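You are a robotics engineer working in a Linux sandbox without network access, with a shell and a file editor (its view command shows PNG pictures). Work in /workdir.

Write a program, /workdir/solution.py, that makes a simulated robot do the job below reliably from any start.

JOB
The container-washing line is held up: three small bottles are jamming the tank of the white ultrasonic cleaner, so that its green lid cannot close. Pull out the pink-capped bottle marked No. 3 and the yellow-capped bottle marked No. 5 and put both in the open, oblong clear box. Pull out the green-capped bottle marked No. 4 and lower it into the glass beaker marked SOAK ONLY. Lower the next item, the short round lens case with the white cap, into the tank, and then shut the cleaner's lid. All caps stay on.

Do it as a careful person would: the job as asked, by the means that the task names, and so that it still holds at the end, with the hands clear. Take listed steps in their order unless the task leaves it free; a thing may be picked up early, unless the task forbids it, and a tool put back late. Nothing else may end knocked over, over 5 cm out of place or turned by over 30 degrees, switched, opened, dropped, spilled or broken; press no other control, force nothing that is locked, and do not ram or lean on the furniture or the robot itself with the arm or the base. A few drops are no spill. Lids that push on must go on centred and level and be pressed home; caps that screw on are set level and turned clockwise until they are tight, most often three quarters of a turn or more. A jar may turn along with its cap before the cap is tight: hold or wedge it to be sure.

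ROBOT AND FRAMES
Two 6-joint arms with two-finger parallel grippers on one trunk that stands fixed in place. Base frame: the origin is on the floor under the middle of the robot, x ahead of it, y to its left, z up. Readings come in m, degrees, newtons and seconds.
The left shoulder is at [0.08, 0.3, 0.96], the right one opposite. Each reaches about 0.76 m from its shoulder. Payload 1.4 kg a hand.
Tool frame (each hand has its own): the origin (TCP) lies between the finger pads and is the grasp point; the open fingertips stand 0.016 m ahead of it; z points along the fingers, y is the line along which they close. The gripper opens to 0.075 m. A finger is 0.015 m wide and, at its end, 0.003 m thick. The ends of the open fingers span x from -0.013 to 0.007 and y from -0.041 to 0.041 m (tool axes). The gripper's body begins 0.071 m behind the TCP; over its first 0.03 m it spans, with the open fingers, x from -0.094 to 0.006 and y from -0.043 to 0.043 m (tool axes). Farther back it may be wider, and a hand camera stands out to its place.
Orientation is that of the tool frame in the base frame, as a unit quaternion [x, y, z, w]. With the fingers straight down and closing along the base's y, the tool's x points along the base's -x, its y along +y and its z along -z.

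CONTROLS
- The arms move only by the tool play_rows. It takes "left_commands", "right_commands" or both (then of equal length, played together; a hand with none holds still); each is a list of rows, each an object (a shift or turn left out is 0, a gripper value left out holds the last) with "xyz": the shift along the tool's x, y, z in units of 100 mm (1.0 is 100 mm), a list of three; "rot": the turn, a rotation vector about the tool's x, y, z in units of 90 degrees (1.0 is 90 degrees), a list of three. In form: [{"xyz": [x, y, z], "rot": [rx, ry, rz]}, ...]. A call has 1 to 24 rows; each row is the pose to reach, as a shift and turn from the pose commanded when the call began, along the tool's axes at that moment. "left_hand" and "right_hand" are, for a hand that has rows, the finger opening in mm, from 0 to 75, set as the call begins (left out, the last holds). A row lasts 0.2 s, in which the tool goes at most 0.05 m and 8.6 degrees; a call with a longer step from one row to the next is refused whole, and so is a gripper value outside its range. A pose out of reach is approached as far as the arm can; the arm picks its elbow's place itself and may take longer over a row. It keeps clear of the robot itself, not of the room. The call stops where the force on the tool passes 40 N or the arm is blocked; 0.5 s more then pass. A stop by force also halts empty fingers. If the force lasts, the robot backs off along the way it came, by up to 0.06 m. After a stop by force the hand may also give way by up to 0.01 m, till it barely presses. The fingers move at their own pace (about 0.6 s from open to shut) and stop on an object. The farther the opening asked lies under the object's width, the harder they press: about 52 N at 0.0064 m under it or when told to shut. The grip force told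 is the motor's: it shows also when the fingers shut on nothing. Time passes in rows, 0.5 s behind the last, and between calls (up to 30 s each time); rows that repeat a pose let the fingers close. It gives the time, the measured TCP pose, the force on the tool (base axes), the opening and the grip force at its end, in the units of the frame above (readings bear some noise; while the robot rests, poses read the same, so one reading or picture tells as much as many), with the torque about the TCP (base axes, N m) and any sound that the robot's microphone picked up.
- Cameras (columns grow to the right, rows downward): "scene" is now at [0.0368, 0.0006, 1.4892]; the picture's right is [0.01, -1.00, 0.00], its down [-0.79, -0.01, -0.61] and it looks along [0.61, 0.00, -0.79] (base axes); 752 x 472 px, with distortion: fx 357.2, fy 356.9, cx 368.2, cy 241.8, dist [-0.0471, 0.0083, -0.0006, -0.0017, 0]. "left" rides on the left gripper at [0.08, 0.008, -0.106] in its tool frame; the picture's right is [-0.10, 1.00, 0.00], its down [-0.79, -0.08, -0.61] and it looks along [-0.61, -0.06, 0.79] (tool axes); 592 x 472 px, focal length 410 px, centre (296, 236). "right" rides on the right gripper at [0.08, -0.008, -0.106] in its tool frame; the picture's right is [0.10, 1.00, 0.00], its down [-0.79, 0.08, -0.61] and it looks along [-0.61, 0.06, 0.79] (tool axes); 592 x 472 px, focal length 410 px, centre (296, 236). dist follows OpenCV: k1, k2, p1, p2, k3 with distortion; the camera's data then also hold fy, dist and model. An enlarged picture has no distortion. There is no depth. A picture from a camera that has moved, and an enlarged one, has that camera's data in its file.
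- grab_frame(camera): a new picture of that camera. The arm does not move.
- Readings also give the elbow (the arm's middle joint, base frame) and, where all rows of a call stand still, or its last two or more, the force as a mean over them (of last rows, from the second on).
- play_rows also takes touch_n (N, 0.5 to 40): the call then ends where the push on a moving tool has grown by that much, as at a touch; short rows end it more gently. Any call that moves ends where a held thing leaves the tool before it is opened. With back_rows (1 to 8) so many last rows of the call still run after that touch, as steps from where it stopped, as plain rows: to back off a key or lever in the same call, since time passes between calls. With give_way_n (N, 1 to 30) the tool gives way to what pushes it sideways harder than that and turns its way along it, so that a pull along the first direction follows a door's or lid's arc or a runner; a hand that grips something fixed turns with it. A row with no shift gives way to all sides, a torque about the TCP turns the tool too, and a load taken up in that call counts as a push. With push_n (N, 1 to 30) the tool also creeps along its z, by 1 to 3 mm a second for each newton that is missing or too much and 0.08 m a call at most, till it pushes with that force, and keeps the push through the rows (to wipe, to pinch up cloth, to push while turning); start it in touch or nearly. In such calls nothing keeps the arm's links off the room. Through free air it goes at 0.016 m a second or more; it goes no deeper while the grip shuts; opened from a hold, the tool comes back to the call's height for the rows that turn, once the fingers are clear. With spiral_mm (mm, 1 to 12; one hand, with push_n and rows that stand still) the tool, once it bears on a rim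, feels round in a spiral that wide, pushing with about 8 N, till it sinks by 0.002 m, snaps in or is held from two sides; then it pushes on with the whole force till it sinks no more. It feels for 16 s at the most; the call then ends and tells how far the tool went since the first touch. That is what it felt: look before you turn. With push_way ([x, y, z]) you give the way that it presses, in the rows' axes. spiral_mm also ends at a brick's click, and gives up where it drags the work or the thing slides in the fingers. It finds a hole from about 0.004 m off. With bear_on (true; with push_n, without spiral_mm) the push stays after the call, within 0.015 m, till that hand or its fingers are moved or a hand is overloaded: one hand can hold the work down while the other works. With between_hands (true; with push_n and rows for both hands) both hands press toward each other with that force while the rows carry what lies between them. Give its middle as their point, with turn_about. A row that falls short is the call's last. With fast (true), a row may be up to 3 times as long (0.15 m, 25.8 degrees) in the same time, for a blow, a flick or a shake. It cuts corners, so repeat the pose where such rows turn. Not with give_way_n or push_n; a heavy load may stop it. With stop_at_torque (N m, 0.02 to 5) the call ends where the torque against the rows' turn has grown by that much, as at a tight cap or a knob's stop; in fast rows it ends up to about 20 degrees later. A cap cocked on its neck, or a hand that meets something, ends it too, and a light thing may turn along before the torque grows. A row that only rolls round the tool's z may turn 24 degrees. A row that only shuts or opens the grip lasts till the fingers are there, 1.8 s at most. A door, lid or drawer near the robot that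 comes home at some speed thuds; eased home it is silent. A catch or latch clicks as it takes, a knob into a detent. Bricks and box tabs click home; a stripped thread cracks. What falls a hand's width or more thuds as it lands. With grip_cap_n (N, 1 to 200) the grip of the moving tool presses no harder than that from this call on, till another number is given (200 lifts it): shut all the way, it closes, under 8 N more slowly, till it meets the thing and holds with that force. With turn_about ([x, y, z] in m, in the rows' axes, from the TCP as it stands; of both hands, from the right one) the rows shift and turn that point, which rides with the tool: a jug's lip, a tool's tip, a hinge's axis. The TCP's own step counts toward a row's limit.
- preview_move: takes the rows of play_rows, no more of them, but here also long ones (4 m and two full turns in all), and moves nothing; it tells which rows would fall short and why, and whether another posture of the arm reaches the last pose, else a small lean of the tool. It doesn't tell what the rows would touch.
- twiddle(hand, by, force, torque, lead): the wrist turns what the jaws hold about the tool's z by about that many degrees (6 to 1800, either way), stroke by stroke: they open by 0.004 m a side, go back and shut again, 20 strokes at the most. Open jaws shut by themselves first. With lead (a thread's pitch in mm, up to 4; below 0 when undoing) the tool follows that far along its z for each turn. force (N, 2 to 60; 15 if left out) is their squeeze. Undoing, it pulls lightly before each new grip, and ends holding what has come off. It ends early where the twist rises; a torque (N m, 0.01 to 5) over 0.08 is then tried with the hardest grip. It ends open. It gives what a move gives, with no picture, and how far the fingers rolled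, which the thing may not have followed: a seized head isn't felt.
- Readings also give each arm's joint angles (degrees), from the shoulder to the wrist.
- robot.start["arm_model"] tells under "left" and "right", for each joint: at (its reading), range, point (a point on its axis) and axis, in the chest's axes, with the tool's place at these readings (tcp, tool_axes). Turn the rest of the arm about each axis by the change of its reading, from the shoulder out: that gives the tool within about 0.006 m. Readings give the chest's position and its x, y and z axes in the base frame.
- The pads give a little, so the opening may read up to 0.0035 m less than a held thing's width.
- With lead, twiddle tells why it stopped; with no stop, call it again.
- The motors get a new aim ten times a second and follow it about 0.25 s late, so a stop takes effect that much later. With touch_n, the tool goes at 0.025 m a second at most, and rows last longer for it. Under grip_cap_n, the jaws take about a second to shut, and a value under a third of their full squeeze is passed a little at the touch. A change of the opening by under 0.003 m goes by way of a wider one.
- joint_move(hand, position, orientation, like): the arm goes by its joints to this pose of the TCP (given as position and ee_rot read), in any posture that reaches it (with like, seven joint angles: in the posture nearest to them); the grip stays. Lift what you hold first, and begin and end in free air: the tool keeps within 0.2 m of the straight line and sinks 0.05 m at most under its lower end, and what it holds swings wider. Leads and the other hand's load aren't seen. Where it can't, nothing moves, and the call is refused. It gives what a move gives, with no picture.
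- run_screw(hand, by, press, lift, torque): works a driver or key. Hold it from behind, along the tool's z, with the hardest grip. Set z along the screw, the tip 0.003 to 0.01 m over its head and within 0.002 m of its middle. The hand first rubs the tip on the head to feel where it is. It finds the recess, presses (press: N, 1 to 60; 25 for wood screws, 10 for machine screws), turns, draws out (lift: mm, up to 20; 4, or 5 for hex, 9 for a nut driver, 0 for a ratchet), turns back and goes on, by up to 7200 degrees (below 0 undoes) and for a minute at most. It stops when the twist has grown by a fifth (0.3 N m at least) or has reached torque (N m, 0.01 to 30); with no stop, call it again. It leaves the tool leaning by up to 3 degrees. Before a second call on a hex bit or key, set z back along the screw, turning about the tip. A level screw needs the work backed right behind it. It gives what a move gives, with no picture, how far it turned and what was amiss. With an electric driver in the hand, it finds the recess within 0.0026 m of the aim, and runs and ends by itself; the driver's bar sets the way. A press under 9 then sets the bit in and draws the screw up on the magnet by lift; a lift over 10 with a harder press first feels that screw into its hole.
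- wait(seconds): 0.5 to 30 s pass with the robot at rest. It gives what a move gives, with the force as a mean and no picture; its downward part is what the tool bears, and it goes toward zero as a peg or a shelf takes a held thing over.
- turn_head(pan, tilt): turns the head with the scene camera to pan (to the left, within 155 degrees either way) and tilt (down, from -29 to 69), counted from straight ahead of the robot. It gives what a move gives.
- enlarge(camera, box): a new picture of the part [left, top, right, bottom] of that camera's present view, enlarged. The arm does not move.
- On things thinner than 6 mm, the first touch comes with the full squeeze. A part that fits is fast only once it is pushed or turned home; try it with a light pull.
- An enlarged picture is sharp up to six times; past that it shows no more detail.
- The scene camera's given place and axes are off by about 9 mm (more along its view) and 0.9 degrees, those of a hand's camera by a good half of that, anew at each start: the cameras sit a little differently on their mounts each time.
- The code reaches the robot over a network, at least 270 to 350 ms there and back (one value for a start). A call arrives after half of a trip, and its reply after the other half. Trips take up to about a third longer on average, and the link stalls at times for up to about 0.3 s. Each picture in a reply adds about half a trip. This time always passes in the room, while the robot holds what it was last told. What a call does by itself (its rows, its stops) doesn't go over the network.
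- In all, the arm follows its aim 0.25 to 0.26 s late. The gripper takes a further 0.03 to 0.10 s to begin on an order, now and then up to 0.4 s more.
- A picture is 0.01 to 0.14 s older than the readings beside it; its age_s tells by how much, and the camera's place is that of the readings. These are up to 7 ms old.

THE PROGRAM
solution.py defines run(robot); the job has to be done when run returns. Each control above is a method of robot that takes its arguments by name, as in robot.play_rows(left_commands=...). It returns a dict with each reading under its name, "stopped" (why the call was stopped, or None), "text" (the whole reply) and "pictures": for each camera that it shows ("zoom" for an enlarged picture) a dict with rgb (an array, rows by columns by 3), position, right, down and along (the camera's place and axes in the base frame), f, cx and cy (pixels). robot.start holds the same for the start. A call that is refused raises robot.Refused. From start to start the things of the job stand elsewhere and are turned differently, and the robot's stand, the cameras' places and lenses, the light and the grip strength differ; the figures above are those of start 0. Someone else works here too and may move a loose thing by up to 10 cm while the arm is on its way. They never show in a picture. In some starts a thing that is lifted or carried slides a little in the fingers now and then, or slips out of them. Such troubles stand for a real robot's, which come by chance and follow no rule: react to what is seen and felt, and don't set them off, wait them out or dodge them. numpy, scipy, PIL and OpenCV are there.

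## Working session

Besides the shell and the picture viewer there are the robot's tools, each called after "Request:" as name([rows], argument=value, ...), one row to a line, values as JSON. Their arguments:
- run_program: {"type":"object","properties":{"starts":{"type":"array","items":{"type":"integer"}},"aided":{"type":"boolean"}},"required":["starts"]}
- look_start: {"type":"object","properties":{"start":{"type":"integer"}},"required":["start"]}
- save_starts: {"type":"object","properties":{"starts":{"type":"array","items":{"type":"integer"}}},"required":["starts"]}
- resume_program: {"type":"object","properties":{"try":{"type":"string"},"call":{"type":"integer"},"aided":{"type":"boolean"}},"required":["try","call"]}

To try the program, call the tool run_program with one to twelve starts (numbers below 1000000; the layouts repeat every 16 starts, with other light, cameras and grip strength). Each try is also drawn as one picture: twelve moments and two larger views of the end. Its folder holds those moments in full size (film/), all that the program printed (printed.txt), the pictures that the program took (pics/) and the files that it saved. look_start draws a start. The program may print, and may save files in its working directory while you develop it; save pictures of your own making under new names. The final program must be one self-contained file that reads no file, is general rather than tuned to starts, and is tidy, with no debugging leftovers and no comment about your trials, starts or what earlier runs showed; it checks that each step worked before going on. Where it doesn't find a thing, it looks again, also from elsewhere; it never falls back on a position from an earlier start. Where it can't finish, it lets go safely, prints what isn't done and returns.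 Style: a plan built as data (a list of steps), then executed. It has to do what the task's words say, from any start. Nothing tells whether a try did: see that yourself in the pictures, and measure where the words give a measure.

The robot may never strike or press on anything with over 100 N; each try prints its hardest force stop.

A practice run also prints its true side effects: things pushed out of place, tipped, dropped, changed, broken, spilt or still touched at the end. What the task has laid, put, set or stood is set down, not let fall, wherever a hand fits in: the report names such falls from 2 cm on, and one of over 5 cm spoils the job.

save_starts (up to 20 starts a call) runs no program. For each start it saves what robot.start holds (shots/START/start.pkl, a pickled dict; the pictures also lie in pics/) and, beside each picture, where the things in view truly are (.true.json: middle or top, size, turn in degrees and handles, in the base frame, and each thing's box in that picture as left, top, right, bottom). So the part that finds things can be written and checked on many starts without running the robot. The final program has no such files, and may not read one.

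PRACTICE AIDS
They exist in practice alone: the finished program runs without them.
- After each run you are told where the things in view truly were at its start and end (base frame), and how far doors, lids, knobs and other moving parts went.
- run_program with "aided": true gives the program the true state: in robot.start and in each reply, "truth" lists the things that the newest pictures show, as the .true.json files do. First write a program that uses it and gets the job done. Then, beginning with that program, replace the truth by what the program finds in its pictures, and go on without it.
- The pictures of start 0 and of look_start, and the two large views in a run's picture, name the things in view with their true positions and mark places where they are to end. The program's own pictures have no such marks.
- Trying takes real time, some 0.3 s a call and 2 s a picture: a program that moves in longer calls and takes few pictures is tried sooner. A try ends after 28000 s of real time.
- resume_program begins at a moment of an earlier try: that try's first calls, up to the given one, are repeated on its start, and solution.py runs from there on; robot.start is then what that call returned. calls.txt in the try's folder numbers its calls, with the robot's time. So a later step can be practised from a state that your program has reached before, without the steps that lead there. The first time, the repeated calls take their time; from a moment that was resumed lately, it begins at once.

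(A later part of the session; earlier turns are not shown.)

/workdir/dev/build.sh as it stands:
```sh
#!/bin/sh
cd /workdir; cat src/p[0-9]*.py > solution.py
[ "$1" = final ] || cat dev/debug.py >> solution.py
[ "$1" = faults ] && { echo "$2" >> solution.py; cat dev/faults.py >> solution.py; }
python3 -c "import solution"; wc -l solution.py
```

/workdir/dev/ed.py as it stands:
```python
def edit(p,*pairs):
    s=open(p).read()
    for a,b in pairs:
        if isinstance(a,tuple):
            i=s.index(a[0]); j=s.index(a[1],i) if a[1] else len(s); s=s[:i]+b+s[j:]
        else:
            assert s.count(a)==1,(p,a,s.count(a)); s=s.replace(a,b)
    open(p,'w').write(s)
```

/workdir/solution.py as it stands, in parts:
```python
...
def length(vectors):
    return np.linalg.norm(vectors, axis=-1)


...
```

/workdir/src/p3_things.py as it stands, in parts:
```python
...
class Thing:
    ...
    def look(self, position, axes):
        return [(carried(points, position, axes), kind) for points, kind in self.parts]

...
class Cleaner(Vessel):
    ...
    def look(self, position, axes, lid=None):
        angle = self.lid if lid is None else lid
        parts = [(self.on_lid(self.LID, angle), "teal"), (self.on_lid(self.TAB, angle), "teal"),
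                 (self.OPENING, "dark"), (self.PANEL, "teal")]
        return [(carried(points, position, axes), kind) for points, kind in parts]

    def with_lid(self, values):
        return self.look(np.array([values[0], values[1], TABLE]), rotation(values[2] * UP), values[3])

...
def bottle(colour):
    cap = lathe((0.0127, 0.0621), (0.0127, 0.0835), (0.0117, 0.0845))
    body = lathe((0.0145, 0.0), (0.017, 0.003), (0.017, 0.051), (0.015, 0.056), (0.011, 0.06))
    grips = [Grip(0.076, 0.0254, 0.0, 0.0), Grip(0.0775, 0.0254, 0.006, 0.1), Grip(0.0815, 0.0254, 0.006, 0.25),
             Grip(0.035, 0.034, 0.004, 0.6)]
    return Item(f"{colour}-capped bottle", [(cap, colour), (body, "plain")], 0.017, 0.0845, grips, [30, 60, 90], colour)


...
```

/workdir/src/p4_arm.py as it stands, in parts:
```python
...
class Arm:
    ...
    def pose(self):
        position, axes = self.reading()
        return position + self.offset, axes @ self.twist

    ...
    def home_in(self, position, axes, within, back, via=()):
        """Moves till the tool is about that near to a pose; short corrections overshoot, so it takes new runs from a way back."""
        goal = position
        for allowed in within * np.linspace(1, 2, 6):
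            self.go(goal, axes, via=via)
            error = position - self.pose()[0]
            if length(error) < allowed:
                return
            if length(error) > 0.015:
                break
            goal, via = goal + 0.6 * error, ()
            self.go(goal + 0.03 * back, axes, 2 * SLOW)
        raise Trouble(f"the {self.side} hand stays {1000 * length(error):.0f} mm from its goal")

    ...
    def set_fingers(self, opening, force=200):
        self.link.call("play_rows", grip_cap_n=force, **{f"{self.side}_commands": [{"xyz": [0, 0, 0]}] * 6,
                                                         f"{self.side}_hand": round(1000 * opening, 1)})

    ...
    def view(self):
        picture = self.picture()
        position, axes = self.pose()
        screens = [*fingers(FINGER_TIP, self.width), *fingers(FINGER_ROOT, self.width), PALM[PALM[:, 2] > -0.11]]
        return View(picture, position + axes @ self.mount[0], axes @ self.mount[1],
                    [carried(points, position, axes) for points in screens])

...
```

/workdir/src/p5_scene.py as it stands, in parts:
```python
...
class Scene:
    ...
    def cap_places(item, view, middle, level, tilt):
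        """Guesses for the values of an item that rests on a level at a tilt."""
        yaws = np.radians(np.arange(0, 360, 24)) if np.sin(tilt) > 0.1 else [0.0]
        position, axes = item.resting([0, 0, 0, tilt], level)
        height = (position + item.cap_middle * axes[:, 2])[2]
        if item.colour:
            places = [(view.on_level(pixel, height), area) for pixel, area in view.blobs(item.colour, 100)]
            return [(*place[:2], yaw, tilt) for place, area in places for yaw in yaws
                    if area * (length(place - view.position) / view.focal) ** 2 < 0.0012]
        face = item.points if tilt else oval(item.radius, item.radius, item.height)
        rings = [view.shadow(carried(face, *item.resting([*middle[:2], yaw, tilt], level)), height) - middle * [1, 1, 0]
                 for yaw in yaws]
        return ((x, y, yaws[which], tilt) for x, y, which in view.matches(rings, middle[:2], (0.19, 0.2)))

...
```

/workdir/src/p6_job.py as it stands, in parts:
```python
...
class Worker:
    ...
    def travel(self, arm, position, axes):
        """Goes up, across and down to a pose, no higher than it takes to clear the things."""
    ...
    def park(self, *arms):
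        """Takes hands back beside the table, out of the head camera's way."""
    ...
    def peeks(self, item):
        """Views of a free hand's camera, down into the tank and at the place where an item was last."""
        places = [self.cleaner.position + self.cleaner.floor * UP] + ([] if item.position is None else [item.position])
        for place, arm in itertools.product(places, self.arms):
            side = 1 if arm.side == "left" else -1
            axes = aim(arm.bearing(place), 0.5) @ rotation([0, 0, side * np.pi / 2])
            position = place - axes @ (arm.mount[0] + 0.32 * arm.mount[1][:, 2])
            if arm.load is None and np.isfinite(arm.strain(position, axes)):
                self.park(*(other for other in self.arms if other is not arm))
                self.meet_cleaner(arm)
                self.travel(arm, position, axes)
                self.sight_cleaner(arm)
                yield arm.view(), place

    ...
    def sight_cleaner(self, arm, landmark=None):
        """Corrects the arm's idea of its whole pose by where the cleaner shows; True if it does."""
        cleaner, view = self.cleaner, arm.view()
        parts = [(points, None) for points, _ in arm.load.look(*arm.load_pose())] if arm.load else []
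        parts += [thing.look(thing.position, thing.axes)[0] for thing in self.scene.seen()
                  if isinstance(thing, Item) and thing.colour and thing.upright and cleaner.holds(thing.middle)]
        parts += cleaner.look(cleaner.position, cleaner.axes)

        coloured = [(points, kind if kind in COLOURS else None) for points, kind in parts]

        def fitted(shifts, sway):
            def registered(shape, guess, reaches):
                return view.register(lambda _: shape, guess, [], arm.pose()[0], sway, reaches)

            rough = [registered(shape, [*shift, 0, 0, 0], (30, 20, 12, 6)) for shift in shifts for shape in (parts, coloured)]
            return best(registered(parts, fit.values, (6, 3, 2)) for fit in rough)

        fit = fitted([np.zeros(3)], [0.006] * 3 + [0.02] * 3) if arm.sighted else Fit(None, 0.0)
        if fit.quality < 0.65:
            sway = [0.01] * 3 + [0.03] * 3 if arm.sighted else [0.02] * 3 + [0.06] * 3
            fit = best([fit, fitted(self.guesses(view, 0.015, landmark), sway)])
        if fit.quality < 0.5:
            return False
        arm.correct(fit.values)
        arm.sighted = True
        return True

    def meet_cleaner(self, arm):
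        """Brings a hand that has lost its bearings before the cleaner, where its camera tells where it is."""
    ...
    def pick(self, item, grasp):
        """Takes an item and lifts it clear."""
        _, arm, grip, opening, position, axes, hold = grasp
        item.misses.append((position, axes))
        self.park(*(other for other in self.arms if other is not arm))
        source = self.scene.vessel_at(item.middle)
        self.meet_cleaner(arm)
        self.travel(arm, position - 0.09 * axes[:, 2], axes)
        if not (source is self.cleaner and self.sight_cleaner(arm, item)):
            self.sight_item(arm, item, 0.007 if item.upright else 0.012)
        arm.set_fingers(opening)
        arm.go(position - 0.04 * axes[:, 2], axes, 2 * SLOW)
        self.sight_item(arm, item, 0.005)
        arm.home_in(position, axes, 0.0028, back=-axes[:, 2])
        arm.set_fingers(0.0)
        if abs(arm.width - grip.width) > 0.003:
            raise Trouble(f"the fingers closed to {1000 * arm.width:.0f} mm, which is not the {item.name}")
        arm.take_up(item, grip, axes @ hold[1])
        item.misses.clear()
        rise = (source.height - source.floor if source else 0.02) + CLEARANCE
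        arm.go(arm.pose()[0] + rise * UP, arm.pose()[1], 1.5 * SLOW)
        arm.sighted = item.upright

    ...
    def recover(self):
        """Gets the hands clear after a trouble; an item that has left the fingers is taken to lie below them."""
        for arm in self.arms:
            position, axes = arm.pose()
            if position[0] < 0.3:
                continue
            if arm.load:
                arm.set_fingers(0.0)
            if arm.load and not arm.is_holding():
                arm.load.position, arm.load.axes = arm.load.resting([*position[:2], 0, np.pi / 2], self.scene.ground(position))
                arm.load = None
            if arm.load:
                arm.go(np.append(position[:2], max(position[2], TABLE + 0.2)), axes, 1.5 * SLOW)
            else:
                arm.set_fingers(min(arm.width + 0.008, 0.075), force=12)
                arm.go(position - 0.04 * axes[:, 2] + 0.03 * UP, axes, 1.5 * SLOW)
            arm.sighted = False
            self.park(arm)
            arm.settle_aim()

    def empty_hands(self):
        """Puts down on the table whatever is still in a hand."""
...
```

```bash
cd /workdir && ls runs/021_start168 && grep -n "" runs/021_start168/trace.txt | sed -n 1,400p | grep -v " find " | cut -c1-190 | head -150
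```

```text
calls.txt
film
film.png
motion.pkl
ov
pics
printed.txt
solution.py
trace.txt
views.pkl
1:   0.0 PRINT fault planned move beaker 4 0.0
2:   0.0 PRINT fault planned slide green 14 0.0
3:   0.0 PRINT fault planned drop yellow 8 0.0
4:   0.0 mount left True v0 q0.64 [ 0.0792  0.0079 -0.1062]
5:   2.4   go left [0.394 0.303 0.991] yaw -0 pitch 1 err [-0.2 -0.1  3.7] w 0.075 call 1
6:   6.8   go left [0.27 0.42 1.  ] yaw 25 pitch 25 err [-0.5  0.7  1.2] w 0.075 call 2
7:   6.8 mount right True v1 q0.63 [ 0.0794 -0.0087 -0.1069]
8:   9.2   go right [ 0.398 -0.3    0.984] yaw 0 pitch 1 err [-0.1  0.1  0.9] w 0.0752 call 3
9:  13.8   go right [ 0.27 -0.42  1.  ] yaw -25 pitch 25 err [0.1 0.  2.4] w 0.0752 call 4
10:  15.2 calibrate True v3 q0.82 [ 0.6402 -0.0661  0.8   ] err [-12.0, -6.0, 0.0] tilt 0/0 yaw -0.5
26:  15.2   grasp pink-capped bottle ('left', 0.23, 0.0775, 0.006) table None 0.2s
27:  38.5   go left [ 0.561 -0.016  1.045] yaw -32 pitch 52 err [ 1.1  1.2 -1.7] w 0.075 call 26
28:  38.5   correct left v21 q0.83 [-13.9  -9.9  10. ] [ 0.7 -3.7 -0.7] off [-14. -10.  10.] [-1.1 -2.8  2.4]
29:  45.4   go left [0.604 0.058 0.985] yaw -64 pitch 62 err [0.1 0.4 1. ] w 0.075 call 28
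30:  45.4   correct left v22 q0.71 [ 1.4 -0.5 -5.9] [ 2.2 -1.3 -0.4] off [-13. -10.   4.] [-1.8 -1.4  4.4]
31:  50.7   go left [0.623 0.018 0.961] yaw -64 pitch 62 err [0.  0.  0.3] w 0.0448 call 31
32:  50.7   correct left v23 q0.89 [0.3 1.2 1.7] [ 0. -0. -0.] off [-12.  -9.   6.] [-1.8 -1.4  4.4]
33:  54.2   go left [ 0.639 -0.013  0.942] yaw -64 pitch 62 err [-1.2 -0.4 -2.5] w 0.0448 call 33
34:  59.6   go left [ 0.638 -0.014  1.015] yaw -64 pitch 65 err [ 0.7  1.5 -8.9] w 0.025 call 35
35:  59.6   setting ('clear box', 0.01, array([0.532, 0.193, 0.881]), 'lean 0', 'gap 17') 0.1s
36:  67.8   go left [0.532 0.193 0.958] yaw -12 pitch 65 err [-3.1  0.  -5.6] w 0.0249 call 37
38:  67.8   hold v25 q0.81 grip [-1.1  0.8  5.1] axis [65.2  2.4] err [-7.0, -5.0, -8.0] tilt 1/1
39:  67.8   setting ('clear box', 0.01, array([0.531, 0.194, 0.883]), 'lean 0', 'gap 17') 0.1s
40:  72.9   go left [0.531 0.194 0.895] yaw -12 pitch 65 err [-2.   0.4 -4.3] w 0.0249 call 40
41:  74.8   go left [0.532 0.194 0.927] yaw -12 pitch 65 err [0.9 1.1 4.3] w 0.0249 call 41
42:  77.3   go left [0.532 0.194 0.897] yaw -12 pitch 65 err [-2.5 -0.3 -3.6] w 0.0249 call 42
43:  79.5   go left [0.531 0.194 0.882] yaw -12 pitch 65 err [-1.8  0.9 -2.7] w 0.0249 call 43
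44:  79.5   release err [-7.0, -5.0, -9.0] tilt 2/0 [('travel bottle', [0.809, 0.889])]
45:  85.6   go left [0.53  0.195 0.918] yaw -12 pitch 65 err [ 2.6 -0.4  5.5] w 0.0313 call 46
46:  93.4   go left [0.27 0.42 1.  ] yaw 25 pitch 25 err [ 1.1 -0.6 -0.2] w 0.0313 call 48
58:  93.4   grasp yellow-capped bottle ('left', 0.39, 0.0775, 0.006) table None 0.2s
59: 112.0   go left [0.59  0.008 0.972] yaw -56 pitch 70 err [-0.1  1.4 -0.6] w 0.0313 call 62
60: 112.0   correct left v39 q0.87 [-1.   1.3  3.7] [-0.3  0.4 -0.1] off [-13.  -8.   9.] [-1.6 -1.5  4. ]
61: 117.3   go left [ 0.617 -0.03   0.955] yaw -56 pitch 70 err [-0.6 -0.9  2.2] w 0.0452 call 65
62: 117.3   correct left v40 q0.58 [-0.6 -0.8  0.4] [-0.  0. -0.] off [-14.  -9.  10.] [-1.6 -1.5  4. ]
63: 120.6   go left [ 0.638 -0.062  0.942] yaw -56 pitch 70 err [-0.3  0.2  2.8] w 0.0452 call 67
64: 125.3 PRINT fault drop yellow-capped bottle foot [ 0.0061 -0.0034  0.1342]
65: 130.0 PRINT Trouble (put the yellow-capped bottle No. 5 in the clear box): the arm was stopped: (made up) the held thing left
66: 137.1   go left [ 0.617 -0.032  1.064] yaw -57 pitch 73 err [-1.2 -0.9  4. ] w 0.008 call 74
67: 148.1   go left [0.27 0.42 1.  ] yaw 25 pitch 25 err [-0.4 -0.5  1.4] w 0.008 call 76
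77: 149.3   grasp yellow-capped bottle ('right', 6.0, 0.0815, 0.006) table 4 2.9s
78: 168.4   go right [ 0.553 -0.101  1.045] yaw 22 pitch 52 err [2.1 0.6 1. ] w 0.0752 call 92
79: 168.4   correct right v54 q0.84 [ -8.6 -10.1  -9.1] [-1.5  2.3 -0.8] off [ -9. -10.  -9.] [1.  2.7 0.1]
80: 175.7   go right [ 0.625 -0.165  0.983] yaw 15 pitch 58 err [-0.7 -1.5 -4.1] w 0.0752 call 94
81: 175.7   correct right v55 q0.86 [ 2.   5.9 -1.3] [ 0.6  0.3 -1.8] off [ -7.  -4. -10.] [1.7 1.7 1.5]
82: 180.8   go right [ 0.655 -0.136  0.956] yaw 15 pitch 58 err [-1.1  0.8  1.4] w 0.0367 call 97
83: 180.8   correct right v56 q0.78 [ 0.7 -3.4  0. ] [-0.1  0.1 -0.3] off [ -6.  -8. -10.] [2.  1.6 1.7]
84: 184.5   go right [ 0.679 -0.112  0.935] yaw 15 pitch 58 err [-2.1 -2.6  8.9] w 0.037 call 99
85: 186.0   go right [ 0.662 -0.128  0.945] yaw 15 pitch 58 err [-0.5  1.  -5.5] w 0.0372 call 100
86: 188.5   go right [ 0.681 -0.111  0.929] yaw 15 pitch 58 err [ 2.4 -2.9 14. ] w 0.037 call 101
87: 190.2   go right [ 0.66  -0.128  0.94 ] yaw 15 pitch 58 err [ 0.8 -0.3 -1.2] w 0.0371 call 102
88: 192.5   go right [ 0.678 -0.11   0.924] yaw 15 pitch 58 err [-0.5 -4.9 16.4] w 0.037 call 103
89: 194.2   go right [ 0.661 -0.126  0.937] yaw 15 pitch 58 err [ 1.4 -0.2  0.2] w 0.0368 call 104
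90: 196.5   go right [ 0.679 -0.108  0.921] yaw 15 pitch 58 err [-0.4 -5.9 18.5] w 0.0371 call 105
91: 198.4   go right [ 0.661 -0.125  0.934] yaw 15 pitch 58 err [0.5 0.7 2.3] w 0.0371 call 106
92: 200.9   go right [ 0.68  -0.107  0.918] yaw 15 pitch 58 err [-4.  -0.4 10.1] w 0.037 call 107
93: 202.7   go right [ 0.664 -0.128  0.938] yaw 15 pitch 58 err [ 1.  -0.6 -5.1] w 0.0369 call 108
94: 205.1   go right [ 0.682 -0.11   0.922] yaw 15 pitch 58 err [-5.4  3.3  7.4] w 0.0371 call 109
95: 206.7   go right [ 0.665 -0.131  0.941] yaw 15 pitch 58 err [ 1.1 -0.5 -6.3] w 0.0371 call 110
96: 206.7 PRINT Trouble (put the yellow-capped bottle No. 5 in the clear box): the right hand stays 8 mm from its goal
97: 211.8   go right [ 0.642 -0.155  0.986] yaw 15 pitch 58 err [ 1.3 -0.9 -5.3] w 0.0453 call 112
98: 219.5   go right [ 0.27 -0.42  1.  ] yaw -25 pitch 25 err [ 1.5 -0.3  2.3] w 0.0453 call 114
99: 220.6 TRUE MOVE ultrasonic cleaner [0.652, -0.06, 0.859] -> [0.656, -0.064, 0.859] -90.0 -85.0 0
109: 220.6   grasp yellow-capped bottle ('right', 5.56, 0.0775, 0.006) table 5 3.0s
110: 240.0   go right [ 0.557 -0.105  1.045] yaw 21 pitch 52 err [5.2 0.7 1.2] w 0.0453 call 130
111: 240.0   correct right v70 q0.81 [-1.9 -2.3  0.7] [-0.9  0.9  1.7] off [ -8. -10. -10.] [0.9 2.7 0.3]
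112: 249.2   go right [ 0.62  -0.16   0.991] yaw -16 pitch 48 err [-0.1 -1.8 -3.2] w 0.0453 call 133
113: 249.2   correct right v71 q0.73 [ 0.1  4.1 -2.9] [-1.2 -0.3 -1.9] off [ -8.  -6. -13.] [2.4 1.  0.7]
114: 254.1   go right [ 0.652 -0.141  0.958] yaw -16 pitch 48 err [ 1.7 -0.6  0.6] w 0.0369 call 136
115: 254.1   correct right v72 q0.72 [ 1.1 -2.9  1.2] [ 0.   0.  -0.4] off [ -7.  -9. -11.] [2.5 0.8 0.9]
116: 257.7   go right [ 0.677 -0.126  0.931] yaw -16 pitch 48 err [-0.4  1.3  3. ] w 0.0369 call 138
117: 259.5   go right [ 0.658 -0.138  0.95 ] yaw -16 pitch 48 err [-0.4 -2.  -3.3] w 0.0369 call 139
118: 261.9   go right [ 0.677 -0.126  0.929] yaw -16 pitch 48 err [-0.2  1.4  4.6] w 0.0369 call 140
119: 267.3   go right [ 0.678 -0.124  1.008] yaw -16 pitch 48 err [ 0.3 -1.4 -6.2] w 0.0253 call 142
120: 275.1   go right [ 0.557 -0.105  1.045] yaw 21 pitch 52 err [-0.6  1.2 -2. ] w 0.0253 call 144
121: 275.1   correct right v73 q0.78 [  0.2 -12.8   2.3] [0.8 2.5 5.3] off [ -6. -22.  -9.] [-2.7  2.8 -1. ]
122: 275.1   setting ('sideboard', 2.02, array([0.5  , 0.067, 0.881]), 'lean 0', 'gap 57') 0.1s
123: 281.9   go right [0.5   0.067 0.921] yaw 48 pitch 54 err [-2.1  0.3 -3.4] w 0.0253 call 146
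124: 281.9   hold v74 q0.82 grip [ 1.9 -0.1  7.8] axis [53.7 -0.1] err [-13.0, -18.0, 2.0] tilt 2/0
125: 281.9   setting ('sideboard', -0.16, array([0.5  , 0.066, 0.884]), 'lean 0', 'gap 57') 0.1s
126: 287.0   go right [0.5   0.066 0.896] yaw 40 pitch 54 err [-1.3  0.8 -1.1] w 0.0253 call 148
127: 289.1   go right [0.5   0.066 0.883] yaw 40 pitch 54 err [1.7 0.4 3.4] w 0.0248 call 149
128: 289.1   release err [-13.0, -18.0, 2.0] tilt 3/0 [('travel bottle', [0.799, 0.881])]
129: 294.3   go right [0.501 0.066 0.922] yaw 40 pitch 54 err [0.9 0.6 1.7] w 0.0311 call 152
130: 303.5   go right [ 0.27 -0.42  1.  ] yaw -25 pitch 25 err [ 0.6 -0.7 -1. ] w 0.0311 call 154
133: 303.5   grasp yellow-capped bottle ('left', 0.02, 0.076, 0.0) table None 0.7s
134: 314.1   go left [ 0.565 -0.02   1.045] yaw -32 pitch 52 err [-0.3  0.8 -2.2] w 0.008 call 158
135: 314.1   correct left v78 q0.80 [ 0.6 -3.   3.6] [-1.8  0.9  1.1] off [-13. -12.  13.] [-1.1 -1.7  1.7]
136: 320.5   go left [0.451 0.109 0.934] yaw -24 pitch 50 err [-1.  -0.4 -4. ] w 0.008 call 160
137: 320.5   correct left v79 q0.72 [-1.1  2.6  0.2] [0. 0. 0.] off [-14.  -9.  14.] [-1.1 -1.7  1.7]
138: 325.5   go left [0.486 0.093 0.902] yaw -24 pitch 50 err [ 1.9 -1.9  0.4] w 0.0451 call 163
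139: 325.5   correct left v80 q0.74 [-0.2  2.9 -1.4] [ 0. -0. -0.] off [-15.  -6.  12.] [-1.1 -1.7  1.8]
140: 328.8   go left [0.514 0.081 0.876] yaw -24 pitch 50 err [ 0.8 -0.8 -0.1] w 0.0451 call 165
141: 333.5   go left [0.515 0.079 0.916] yaw -24 pitch 50 err [ 0.9 -0.1  1. ] w 0.0248 call 167
142: 333.5   setting ('clear box', 0.02, array([0.544, 0.256, 0.88 ]), 'lean 0', 'gap 17') 0.1s
143: 337.9   go left [0.544 0.256 0.957] yaw -8 pitch 50 err [-1.4  0.3 -3.1] w 0.0248 call 168
145: 337.9   hold v82 q0.85 grip [ 0.3  0.2 -2.7] axis [50.3  0.4] err [-8.0, -5.0, 2.0] tilt 1/0
146: 337.9   setting ('clear box', 0.02, array([0.544, 0.257, 0.879]), 'lean 0', 'gap 17') 0.1s
147: 345.1   go left [0.544 0.257 0.891] yaw -1 pitch 50 err [-1.2 -0.7 -2.5] w 0.0248 call 171
148: 347.2   go left [0.544 0.257 0.878] yaw -1 pitch 50 err [ 1.4 -1.   1.3] w 0.0248 call 172
149: 347.2   release err [-7.0, -6.0, 0.0] tilt 1/0 [('travel bottle', [0.804, 0.884])]
150: 352.4   go left [0.544 0.256 0.917] yaw -1 pitch 51 err [ 1.5 -0.5  3. ] w 0.0319 call 175
151: 358.1   go left [0.27 0.42 1.  ] yaw 25 pitch 25 err [-2.5 -1.7  0.3] w 0.0319 call 176
163: 358.1   grasp green-capped bottle ('right', 1.41, 0.0815, 0.006) table None 1.9s
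164: 358.1 PRINT fault slide green-capped bottle
165: 376.3   go right [ 0.592 -0.161  1.01 ] yaw 40 pitch 46 err [0.4 0.1 2.5] w 0.0311 call 190
166: 376.3   correct right v96 q0.84 [-1.7 12.5  0.1] [-0.3 -0.2 -3.3] off [-8. -9. -9.] [-0.   2.9  1. ]
167: 381.3   go right [ 0.619 -0.138  0.975] yaw 40 pitch 46 err [3.6 0.4 5. ] w 0.0451 call 193
168: 381.3   correct right v97 q0.90 [-1.5  2.3 -0.7] [-0. -0.  0.] off [-10.  -7. -10.] [-0.   2.9  1. ]
169: 384.8   go right [ 0.641 -0.12   0.948] yaw 40 pitch 46 err [-1.1  1.   1.5] w 0.0451 call 195
170: 391.7   go right [ 0.641 -0.119  0.954] yaw 40 pitch 46 err [-0.1  0.   1.9] w 0.0308 call 198
171: 397.2   go right [ 0.641 -0.119  1.032] yaw 40 pitch 46 err [-2.1 -2.2  5. ] w 0.0246 call 200
172: 397.2 PRINT fault belief beaker [-0.046 -0.076  0.   ]
173: 397.2   setting ('beaker', 1.15, array([ 0.571, -0.337,  0.892]), 'lean 4', 'gap 5') 0.1s
174: 402.6   go right [ 0.571 -0.337  1.003] yaw 0 pitch 42 err [-0.6 -0.  -2.7] w 0.0246 call 201
176: 402.6 PRINT Trouble (lower the green-capped bottle No. 4 into the beaker): the beaker is not where it was seen
177: 407.3   go right [ 0.571 -0.337  1.001] yaw 1 pitch 42 err [-0.2  0.   0. ] w 0.0246 call 205
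178: 410.4   go right [ 0.524 -0.451  1.04 ] yaw -0 pitch 52 err [-1.4 -1.4 -0.7] w 0.0246 call 206
186: 423.6   go right [ 0.557 -0.105  1.045] yaw 21 pitch 52 err [ 0.1  1.4 -1.6] w 0.0246 call 219
187: 423.6   correct right v111 q0.88 [ 1.3 -1.9 -0.1] [-1.2 -0.6 -0.4] off [ -8.  -9. -10.] [1.1 2.7 0.2]
188: 423.6   setting ('beaker', 1.15, array([ 0.617, -0.261,  0.892]), 'lean 4', 'gap 5') 0.1s
189: 429.0   go right [ 0.617 -0.261  1.003] yaw 0 pitch 42 err [-0.  -0.5 -3.2] w 0.0246 call 221
191: 429.0   hold v113 q0.73 grip [ 5.5  0.1 11.2] axis [46.1 -0.3] err [-8.0, -11.0, 1.0] tilt 4/4
192: 429.0   setting ('beaker', 0.9, array([ 0.617, -0.262,  0.898]), 'lean 4', 'gap 7') 0.1s
193: 433.5   go right [ 0.617 -0.262  0.957] yaw 1 pitch 42 err [-0.5  0.1  0.5] w 0.0246 call 224
194: 433.5   correct right v114 q0.36 [-2.4  3.9 -0.1] [ 0.  0. -0.] off [-11.  -5. -10.] [1.1 2.7 0.2]
195: 437.2   go right [ 0.617 -0.262  0.91 ] yaw 1 pitch 42 err [ 0.2 -1.  -1. ] w 0.0246 call 226
196: 439.3   go right [ 0.617 -0.262  0.897] yaw 1 pitch 42 err [ 0.1  1.4 -0.4] w 0.0246 call 227
197: 439.3   release err [-12.0, -4.0, -1.0] tilt 4/4 [('travel bottle', [0.803, 0.886])]
198: 444.9   go right [ 0.617 -0.261  0.934] yaw 1 pitch 42 err [1.  0.5 2.6] w 0.031 call 230
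199: 452.1   go right [ 0.27 -0.42  1.  ] yaw -25 pitch 25 err [-1.3  0.4  1.1] w 0.031 call 232
211: 452.1   grasp lens case ('right', 0.59, 0.034, 0.0) table None 0.7s
212: 468.6   go right [ 0.418 -0.163  0.897] yaw 16 pitch 46 err [-0.8  0.6 -3.6] w 0.031 call 246
213: 468.6   correct right v128 q0.80 [ 2.9 -4.6  2.2] [-0. -0. -0.] off [-8. -9. -8.] [1.1 2.7 0.2]
214: 473.7   go right [ 0.452 -0.153  0.862] yaw 16 pitch 46 err [1.9 2.  0.3] w 0.0573 call 249
215: 473.7   correct right v129 q0.69 [-1.4 -1.   0. ] [-0.  0.  0.] off [ -9. -10.  -8.] [1.1 2.8 0.2]
216: 477.1   go right [ 0.48  -0.145  0.834] yaw 16 pitch 46 err [ 1.1 -0.8  1. ] w 0.0573 call 251
217: 481.7   go right [ 0.482 -0.146  0.875] yaw 16 pitch 46 err [ 1.1 -0.7  2.5] w 0.0364 call 253
218: 481.7   setting ('cleaner', 0.53, array([ 0.646, -0.071,  0.897]), 'lean 0', 'gap 10') 0.0s
219: 486.1   go right [ 0.646 -0.071  0.973] yaw 8 pitch 46 err [-1.5  0.2  3. ] w 0.0364 call 254
221: 486.1   hold v131 q0.88 grip [ 0.9  0.4 -1.5] axis [46.2 -0. ] err [-8.0, -6.0, 3.0] tilt 3/3
222: 486.1   correct right v132 q0.80 [-0.4  1.2 -3.4] [-0.7 -0.3 -0.6] off [-10.  -9. -11.] [ 2.   2.6 -0. ]
223: 486.1   setting ('cleaner', 0.65, array([ 0.645, -0.07 ,  0.896]), 'lean 0', 'gap 9') 0.0s
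224: 492.5   go right [ 0.645 -0.07   0.908] yaw 8 pitch 46 err [-0.7 -1.2 -6.3] w 0.0364 call 258
225: 494.4   go right [ 0.646 -0.069  0.941] yaw 8 pitch 46 err [-0.3  1.2 -1.7] w 0.0364 call 259
226: 496.7   go right [ 0.646 -0.069  0.911] yaw 8 pitch 46 err [ 0.3 -1.5 -1.5] w 0.0364 call 260
227: 499.3   go right [ 0.645 -0.07   0.895] yaw 8 pitch 46 err [-0.2  1.1  0.9] w 0.0364 call 261
228: 499.3   release err [-9.0, -6.0, -0.0] tilt 0/0 [('lens case', [0.862, 0.898])]
229: 504.5   go right [ 0.645 -0.068  0.934] yaw 8 pitch 46 err [0.9 0.6 1.7] w 0.0429 call 264
230: 513.2   go right [ 0.27 -0.42  1.  ] yaw -25 pitch 25 err [-2.1  0.4 -0.1] w 0.0429 call 266
```

```bash
cd /workdir && grep -n "" runs/021_start163/trace.txt | sed -n 1,400p | grep -v " find [cbl]" | cut -c1-190 | sed -n 1,130p
```

```text
1:   0.0 PRINT fault planned move case 7 20.0
2:   0.0 PRINT fault planned slide pink 13 0.0
3:   0.0 PRINT fault planned drop yellow 10 20.0
4:   0.0 mount left True v0 q0.65 [ 0.0806  0.0061 -0.1051]
5:   2.2   go left [0.398 0.301 0.985] yaw -0 pitch 0 err [ 0.  -0.1  0.5] w 0.0751 call 1
6:   6.6   go left [0.27 0.42 1.  ] yaw 25 pitch 25 err [-1.3  0.3  1.4] w 0.0751 call 2
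7:   6.6 mount right True v1 q0.65 [ 0.079  -0.0085 -0.1031]
8:   8.8   go right [ 0.398 -0.303  0.984] yaw -0 pitch 0 err [1.2 0.  1.9] w 0.075 call 3
9:  13.3   go right [ 0.27 -0.42  1.  ] yaw -25 pitch 25 err [-0.4 -0.4  1.7] w 0.075 call 4
10:  14.7 calibrate True v3 q0.86 [0.6539 0.0386 0.8   ] err [2.0, -1.0, 0.0] tilt 0/0 yaw -0.8
13:  14.7 find pink-capped bottle True v7 q0.87 [0.6554 0.0868 0.862 ] err [5.0, -1.0, 0.0] tilt 0/0  0.1s
14:  14.7 find yellow-capped bottle True v8 q0.93 [0.6546 0.0388 0.862 ] err [5.0, -1.0, 0.0] tilt 0/0  0.1s
15:  14.7 find green-capped bottle True v9 q0.85 [ 0.6538 -0.0092  0.862 ] err [4.0, -1.0, 0.0] tilt 0/0  0.1s
21:  14.7 find pink-capped bottle True v16 q0.87 [0.6552 0.0868 0.862 ] err [5.0, -1.0, 0.0] tilt 0/0  0.1s
22:  14.7 find yellow-capped bottle True v17 q0.91 [0.6545 0.0389 0.862 ] err [5.0, -1.0, 0.0] tilt 0/0  0.1s
23:  14.7 find green-capped bottle True v18 q0.86 [ 0.6536 -0.0092  0.862 ] err [4.0, -1.0, 0.0] tilt 0/0  0.1s
25:  14.7 find pink-capped bottle True v20 q0.87 [0.6552 0.0868 0.862 ] err [5.0, -1.0, 0.0] tilt 0/0  0.1s
26:  14.7   grasp pink-capped bottle ('left', 0.25, 0.0775, 0.006) table None 0.2s
27:  14.7 PRINT fault slide pink-capped bottle
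28:  34.8   go left [0.568 0.076 1.045] yaw -24 pitch 52 err [ 4.4 -1.   4.5] w 0.0751 call 26
29:  34.8   correct left v21 q0.85 [ 6.3  8.1 -7.1] [ 0.2  2.1 -3.4] off [ 6.  8. -7.] [3.  2.  1.5]
30:  42.1   go left [0.618 0.163 0.985] yaw -64 pitch 62 err [ 1.1  1.2 -2.9] w 0.0751 call 28
31:  42.1   correct left v22 q0.79 [-0.6 -3.3  2.1] [-3.6 -0.4  0.5] off [ 6.  5. -5.] [ 3.2 -1.4  0.1]
32:  46.9   go left [0.637 0.123 0.961] yaw -64 pitch 62 err [ 0.1 -1.2  0.7] w 0.0449 call 31
33:  46.9   correct left v23 q0.88 [1.3 1.3 1.4] [ 0. -0. -0.] off [ 7.  6. -4.] [ 3.2 -1.4  0.1]
34:  50.0   go left [0.653 0.092 0.942] yaw -64 pitch 62 err [0.1 0.9 1.9] w 0.0449 call 33
35:  55.7   go left [0.655 0.092 0.95 ] yaw -64 pitch 63 err [-0.2  2.2 -1.5] w 0.03 call 36
36:  60.9   go left [0.654 0.094 1.025] yaw -64 pitch 62 err [-0.1  1.1  2.4] w 0.0247 call 38
37:  60.9   setting ('clear box', -0.03, array([0.589, 0.284, 0.887]), 'lean 0', 'gap 17') 0.1s
38:  68.4   go left [0.589 0.284 0.964] yaw -9 pitch 63 err [-3.   0.8 -5.2] w 0.0247 call 40
40:  68.4   hold v25 q0.75 grip [ 6.  -0.3  9. ] axis [62.5  0.5] err [6.0, 3.0, 3.0] tilt 2/1
41:  68.4   setting ('clear box', -0.03, array([0.589, 0.282, 0.891]), 'lean 0', 'gap 17') 0.1s
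42:  73.1   go left [0.589 0.282 0.903] yaw -9 pitch 63 err [-3.5  0.1 -2.8] w 0.0247 call 43
43:  74.9   go left [0.591 0.282 0.935] yaw -9 pitch 63 err [1.5 1.6 2.7] w 0.0247 call 44
44:  77.3   go left [0.591 0.282 0.905] yaw -9 pitch 63 err [-1.7 -0.7 -3.2] w 0.0247 call 45
45:  79.3   go left [0.589 0.282 0.89 ] yaw -9 pitch 63 err [1.2 1.4 3.7] w 0.0247 call 46
46:  79.3   release err [5.0, 3.0, 3.0] tilt 1/1 [('travel bottle', [0.804, 0.884])]
47:  84.2   go left [0.59  0.283 0.933] yaw -9 pitch 63 err [1.4 0.2 1.5] w 0.0319 call 49
48:  91.5   go left [0.27 0.42 1.  ] yaw 25 pitch 25 err [-2.5 -1.  -1. ] w 0.0319 call 51
50:  91.5 find pink-capped bottle True v28 q0.96 [0.6033 0.2813 0.804 ] err [12.0, 1.0, 0.0] tilt 0/0  0.1s
55:  91.5 find pink-capped bottle True v34 q0.95 [0.6034 0.2812 0.804 ] err [12.0, 1.0, 0.0] tilt 0/0  0.1s
56:  91.5 find yellow-capped bottle True v35 q0.90 [0.6545 0.0389 0.862 ] err [5.0, -1.0, 0.0] tilt 0/0  0.1s
57:  91.5 find green-capped bottle True v36 q0.86 [ 0.6536 -0.0092  0.862 ] err [4.0, -1.0, 0.0] tilt 0/0  0.1s
59:  91.5 find yellow-capped bottle True v38 q0.90 [0.6545 0.0389 0.862 ] err [5.0, -1.0, 0.0] tilt 0/0  0.1s
60:  91.5   grasp yellow-capped bottle ('left', 0.27, 0.0775, 0.006) table None 0.3s
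61: 109.1   go left [0.627 0.122 0.979] yaw -72 pitch 66 err [ 0.1 -0.3 -6.7] w 0.0319 call 65
62: 109.1   correct left v39 q0.75 [-0.6  2.   1.3] [0.9 0.7 0.5] off [ 6.  8. -2.] [ 2.9 -0.3 -0.4]
63: 114.0   go left [0.642 0.079 0.958] yaw -72 pitch 66 err [ 4.1 -1.   3.5] w 0.0458 call 68
64: 114.0   correct left v40 q0.93 [-0.6  2.4 -1. ] [-0. -0.  0.] off [ 6. 10. -3.] [ 2.9 -0.3 -0.4]
65: 117.3   go left [0.653 0.044 0.942] yaw -72 pitch 66 err [-1.4 -0.7  0.8] w 0.0458 call 70
66: 125.3   go left [0.652 0.046 1.022] yaw -71 pitch 74 err [-1.   0.1 -6.6] w 0.0252 call 73
67: 125.3 PRINT fault drop yellow-capped bottle foot [0.03   0.005  0.1426]
68: 129.7 PRINT Trouble (put the yellow-capped bottle No. 5 in the clear box): the arm was stopped: (made up) the held thing left
69: 136.3   go left [0.635 0.08  1.058] yaw -71 pitch 73 err [-1.4 -1.   6.9] w 0.0077 call 78
70: 149.7   go left [0.27 0.42 1.  ] yaw 25 pitch 25 err [-1.2 -0.  -1.6] w 0.0077 call 81
75: 150.7 find pink-capped bottle True v46 q0.96 [0.6033 0.2813 0.804 ] err [12.0, 1.0, 0.0] tilt 0/0  0.1s
76: 150.7 find yellow-capped bottle True v47 q0.69 [0.6549 0.0246 0.8707] err [-13.0, -8.0, 5.0] tilt 51/37  0.3s
77: 150.7 find green-capped bottle True v48 q0.84 [ 0.6536 -0.0092  0.862 ] err [4.0, -1.0, 0.0] tilt 0/0  0.1s
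79: 150.7 find yellow-capped bottle True v50 q0.80 [0.6581 0.0244 0.8711] err [-11.0, -8.0, 4.0] tilt 51/39  0.3s
80: 150.7   grasp yellow-capped bottle ('left', 1.26, 0.0815, 0.006) table 4 1.2s
81: 166.7   go left [0.568 0.076 1.045] yaw -24 pitch 52 err [ 3.6 -0.5 -2. ] w 0.0077 call 97
82: 166.7   correct left v54 q0.85 [-0.  -2.8 -3.8] [ 2.6  1.7 -1.1] off [ 6.  8. -7.] [2.8 2.2 1.7]
83: 172.9   go left [0.518 0.047 0.964] yaw -10 pitch 72 err [-2.7 -0.6 -7. ] w 0.0077 call 99
84: 172.9 PRINT Trouble (put the yellow-capped bottle No. 5 in the clear box): the yellow-capped bottle is not where it was seen
85: 180.2   go left [0.478 0.055 1.   ] yaw -10 pitch 71 err [-0.5  0.3 -1.4] w 0.0159 call 103
86: 187.0   go left [0.27 0.42 1.  ] yaw 25 pitch 25 err [ 0.2 -0.9 -0.6] w 0.0159 call 105
91: 188.0 find pink-capped bottle True v62 q0.95 [0.6034 0.2812 0.804 ] err [12.0, 1.0, 0.0] tilt 0/0  0.1s
92: 188.0 find yellow-capped bottle True v63 q0.70 [0.658  0.0248 0.8711] err [-11.0, -8.0, 4.0] tilt 51/39  0.4s
93: 188.0 find green-capped bottle True v64 q0.84 [ 0.6536 -0.0092  0.862 ] err [4.0, -1.0, 0.0] tilt 0/0  0.1s
95: 188.0 find yellow-capped bottle True v66 q0.93 [0.6766 0.037  0.873 ] err [3.0, -2.0, 1.0] tilt 51/50  0.4s
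96: 188.0   grasp yellow-capped bottle ('left', 4.03, 0.0815, 0.006) table 4 1.1s
97: 204.0   go left [0.568 0.076 1.045] yaw -24 pitch 52 err [ 3.1 -0.7  1.8] w 0.0159 call 121
98: 204.0   correct left v70 q0.85 [ 0.4 -0.5 -0.3] [0.2 0.2 0.1] off [ 6.  7. -7.] [2.7 2.5 1.7]
99: 220.8   go left [0.576 0.056 1.009] yaw -142 pitch 30 err [-0.1  2.  -2.2] w 0.0159 call 125
100: 220.8 PRINT Trouble (put the yellow-capped bottle No. 5 in the clear box): the yellow-capped bottle is not where it was seen
101: 228.4   go left [0.56  0.07  1.071] yaw -142 pitch 30 err [1.9 1.5 0.8] w 0.024 call 129
102: 247.0   go left [0.27 0.42 1.  ] yaw 25 pitch 25 err [-3.  -0.2 -0.4] w 0.024 call 133
107: 248.0 find pink-capped bottle True v78 q0.95 [0.6033 0.2813 0.804 ] err [12.0, 1.0, 0.0] tilt 0/0  0.1s
108: 248.0 find yellow-capped bottle True v79 q0.95 [0.6767 0.0371 0.873 ] err [3.0, -2.0, 1.0] tilt 51/50  0.4s
109: 248.0 find green-capped bottle True v80 q0.85 [ 0.6536 -0.0092  0.862 ] err [4.0, -1.0, 0.0] tilt 0/0  0.1s
111: 248.0 find yellow-capped bottle True v82 q0.95 [0.6767 0.0371 0.873 ] err [3.0, -2.0, 1.0] tilt 51/50  0.4s
112: 248.0   grasp yellow-capped bottle ('left', 4.06, 0.0775, 0.006) table 4 1.2s
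113: 264.1   go left [0.568 0.076 1.045] yaw -24 pitch 52 err [1.3 0.8 0.5] w 0.024 call 149
114: 264.1   correct left v86 q0.86 [0.  0.1 0.2] [-0.  -0.2 -0.1] off [ 6.  7. -7.] [2.7 2.3 1.8]
115: 278.6   go left [0.595 0.079 1.001] yaw -135 pitch 36 err [-0.9  1.1 -3.7] w 0.024 call 153
116: 278.6 PRINT Trouble (put the yellow-capped bottle No. 5 in the clear box): the yellow-capped bottle is not where it was seen
117: 285.6   go left [0.585 0.102 1.059] yaw -135 pitch 36 err [-0.2  1.2  0.9] w 0.032 call 157
118: 303.8   go left [0.27 0.42 1.  ] yaw 25 pitch 25 err [-1.4 -0.  -0.2] w 0.032 call 161
123: 304.8 find pink-capped bottle True v94 q0.95 [0.6034 0.2812 0.804 ] err [12.0, 1.0, 0.0] tilt 0/0  0.1s
124: 304.8 find yellow-capped bottle True v95 q0.80 [0.6775 0.0369 0.8731] err [3.0, -2.0, 1.0] tilt 51/50  0.3s
125: 304.8 find green-capped bottle True v96 q0.84 [ 0.6536 -0.0092  0.862 ] err [4.0, -1.0, 0.0] tilt 0/0  0.1s
127: 304.8 find yellow-capped bottle True v98 q0.95 [0.6767 0.0371 0.873 ] err [3.0, -2.0, 1.0] tilt 51/50  0.3s
128: 304.8   grasp yellow-capped bottle ('left', 4.5, 0.0815, 0.006) table 4 1.1s
129: 320.8   go left [0.568 0.076 1.045] yaw -24 pitch 52 err [ 1.5 -0.8  1.1] w 0.032 call 177
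130: 320.8   correct left v102 q0.85 [-0.7 -0.5  0.2] [-0.1  0.1 -0.1] off [ 5.  7. -7.] [2.9 2.4 1.7]
131: 337.7   go left [0.576 0.056 1.009] yaw -142 pitch 30 err [-0.2  1.6 -4.7] w 0.032 call 181
132: 337.7 PRINT Trouble (put the yellow-capped bottle No. 5 in the clear box): the yellow-capped bottle is not where it was seen
133: 345.0   go left [0.56  0.069 1.069] yaw -142 pitch 30 err [ 0.5  1.4 -3.2] w 0.0402 call 185
134: 363.6   go left [0.27 0.42 1.  ] yaw 25 pitch 25 err [-2.7  0.1  0.8] w 0.0402 call 189
139: 364.6 find pink-capped bottle True v110 q0.96 [0.6033 0.2813 0.804 ] err [12.0, 1.0, 0.0] tilt 0/0  0.1s
140: 364.6 find yellow-capped bottle True v112 q0.75 [0.6578 0.0245 0.871 ] err [-11.0, -8.0, 4.0] tilt 51/38  0.7s
141: 364.6 find green-capped bottle True v113 q0.85 [ 0.6536 -0.0092  0.862 ] err [4.0, -1.0, 0.0] tilt 0/0  0.1s
143: 364.6 find yellow-capped bottle True v116 q0.75 [0.658  0.0245 0.871 ] err [-11.0, -8.0, 4.0] tilt 51/39  0.7s
144: 364.6   grasp yellow-capped bottle ('left', 1.15, 0.0815, 0.006) table 4 1.1s
145: 382.1   go left [0.568 0.076 1.045] yaw -24 pitch 52 err [ 4.1 -1.3  2.9] w 0.0402 call 207
146: 382.1   correct left v120 q0.84 [ 0.4  0.7 -0.2] [-0.  -0.1  0.1] off [ 6.  7. -7.] [2.8 2.3 1.7]
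147: 388.9   go left [0.517 0.014 0.964] yaw 8 pitch 72 err [-1.1 -0.2 -4.3] w 0.0402 call 209
148: 388.9   correct left v122 q0.63 [ 5.3 -0.7 -3.7] [ 1.9 -0.5 -0.1] off [ 11.   7. -11.] [2.3 1.5 3.4]
149: 395.4   go left [0.564 0.022 0.949] yaw 8 pitch 72 err [0.8 1.4 0.5] w 0.0442 call 213
150: 395.4 PRINT Trouble (put the yellow-capped bottle No. 5 in the clear box): the yellow-capped bottle is not where it was seen
151: 402.3   go left [0.527 0.017 0.991] yaw 8 pitch 73 err [-2.   1.4 -5.4] w 0.0521 call 216
152: 409.8   go left [0.27 0.42 1.  ] yaw 25 pitch 25 err [ 0.   0.8 -0.9] w 0.0521 call 218
153: 410.8 PRINT Not done: put the yellow-capped bottle No. 5 in the clear box; lower the green-capped bottle No. 4 into the beaker; lower the lens case into the tank; check that everything 
```

```bash
cd /workdir && cat dev/mont.py; ls runs/021_start163/ov | wc -l; python3 dev/mont.py /tmp/m.png 3 0.8 runs/021_start163/ov/{055,056,071,072,087,103}.jpg
```

```text
import sys
from PIL import Image, ImageDraw
def mont(files,out,cols=2,scale=1.0,label=True):
    ims=[Image.open(f).convert('RGB') if isinstance(f,str) else Image.fromarray(f) for f in files]
    w=int(max(i.width for i in ims)*scale);h=int(max(i.height for i in ims)*scale)
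    rows=(len(ims)+cols-1)//cols
    M=Image.new('RGB',(w*cols,h*rows))
    for k,i in enumerate(ims):
        if scale!=1: i=i.resize((int(i.width*scale),int(i.height*scale)),Image.LANCZOS)
        if label and isinstance(files[k],str): ImageDraw.Draw(i).text((3,3),'/'.join(files[k].split('/')[-3:]).replace('pics/','').replace('film/',''),fill=(255,255,0))
        M.paste(i,((k%cols)*w,(k//cols)*h))
    M.save(out)
if __name__=='__main__':
    mont(sys.argv[4:],sys.argv[1],int(sys.argv[2]),float(sys.argv[3]))
124
```

View /tmp/m.png

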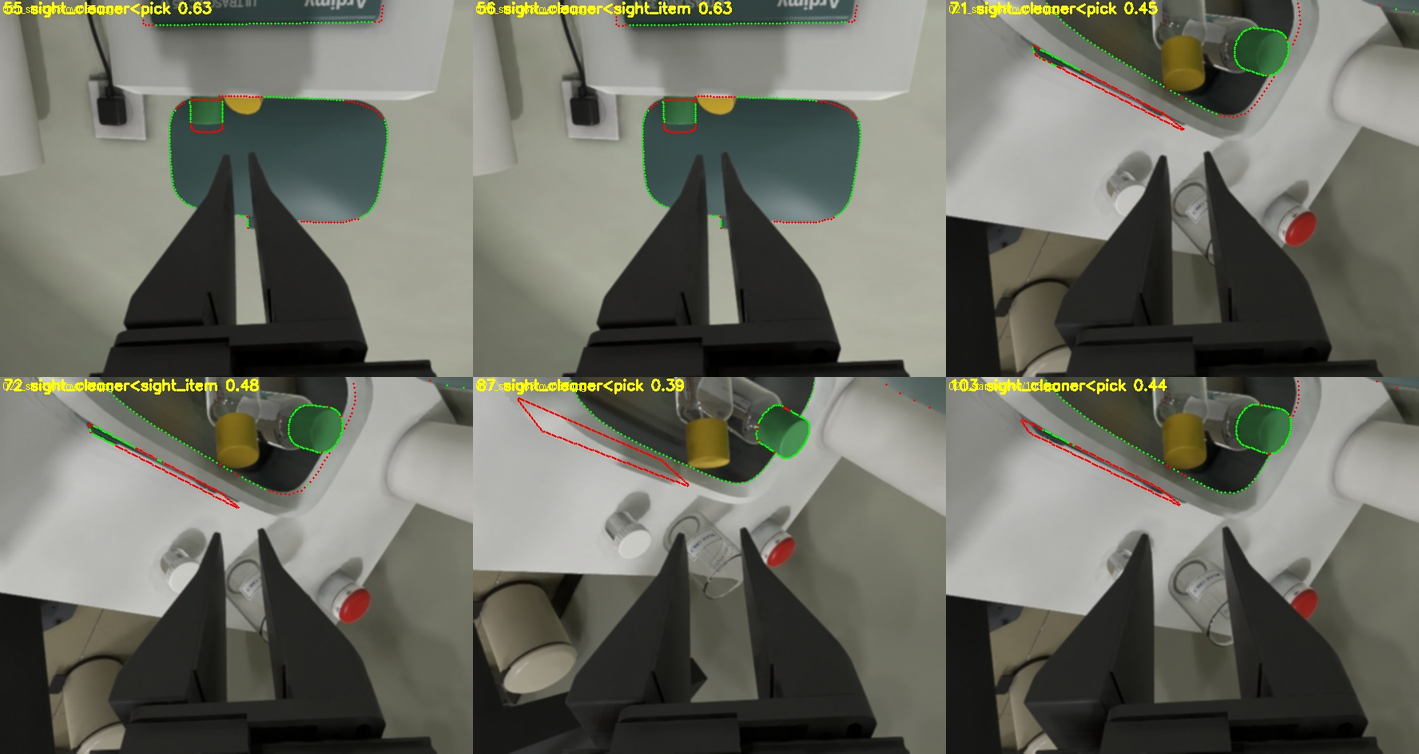

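```bash
cd /workdir && rm -rf old/src_v2b && cp -r src old/src_v2b && cat > /tmp/e.py <<'EOF'
import sys; sys.path.insert(0,'dev')
from ed import edit
edit('src/p3_things.py',
('''    def with_lid(self, values):''','''    def seen_from(self, viewpoint):
        """Its parts, but for the opening or the panel where they face away from a viewpoint."""
        x, _, z = (viewpoint - self.position) @ self.axes
        return list(itertools.compress(self.look(self.position, self.axes), [True, True, z > self.height, x < -0.09]))

    def with_lid(self, values):'''),
('grips, [30, 60, 90], colour)','grips, [30, 45, 60, 90], colour)'))
edit('src/p5_scene.py',
('''yaws = np.radians(np.arange(0, 360, 24)) if''','''yaws = np.radians(np.arange(0, 360, 15)) if'''))
edit('src/p4_arm.py',
('''            if length(error) > 0.015:
                break
''','''            if length(goal - self.pose()[0]) > 0.01:  # something is in the way
                break
'''))
edit('src/p6_job.py',
('''        parts += cleaner.look(cleaner.position, cleaner.axes)

        coloured''','''        parts += cleaner.seen_from(view.position)
        coloured'''),
('''        self.meet_cleaner(arm)
        self.travel(arm, position - 0.09 * axes[:, 2], axes)''','''        arm.set_fingers(opening)
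        self.meet_cleaner(arm)
        self.travel(arm, position - 0.09 * axes[:, 2], axes)'''),
('''0.007 if item.upright else 0.012)
        arm.set_fingers(opening)
''','''0.007 if item.upright else 0.012)
'''),
('''            arm.sighted = False
            self.park(arm)
''','''            arm.sighted = False
            self.park(arm)
            if arm.load is None:
                arm.set_fingers(0.075)
'''))
EOF
python3 /tmp/e.py && dev/build.sh faults "FAULTS=[[('move','case'),('move','box'),('move','beaker')],[('slide','pink'),('slide','yellow'),('slide','green'),('slide','case')],[('drop','pink'),('drop','yellow'),('drop','green'),('drop','case')]]; ROWS=16; TILTS=[0,0,20]; SALT=2"; grep -n "^FAULTS" runs/021_start163/solution.py solution.py
```

```text
1662 solution.py
runs/021_start163/solution.py:1593:FAULTS=[[('move','case'),('move','box'),('move','beaker')],[('slide','pink'),('slide','yellow'),('slide','green'),('slide','case')],[('drop','pink'),('drop','yellow'),('drop','green'),('drop','case')]]; ROWS=16; TILTS=[0,0,20]; SALT=2
solution.py:1599:FAULTS=[[('move','case'),('move','box'),('move','beaker')],[('slide','pink'),('slide','yellow'),('slide','green'),('slide','case')],[('drop','pink'),('drop','yellow'),('drop','green'),('drop','case')]]; ROWS=16; TILTS=[0,0,20]; SALT=2
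```

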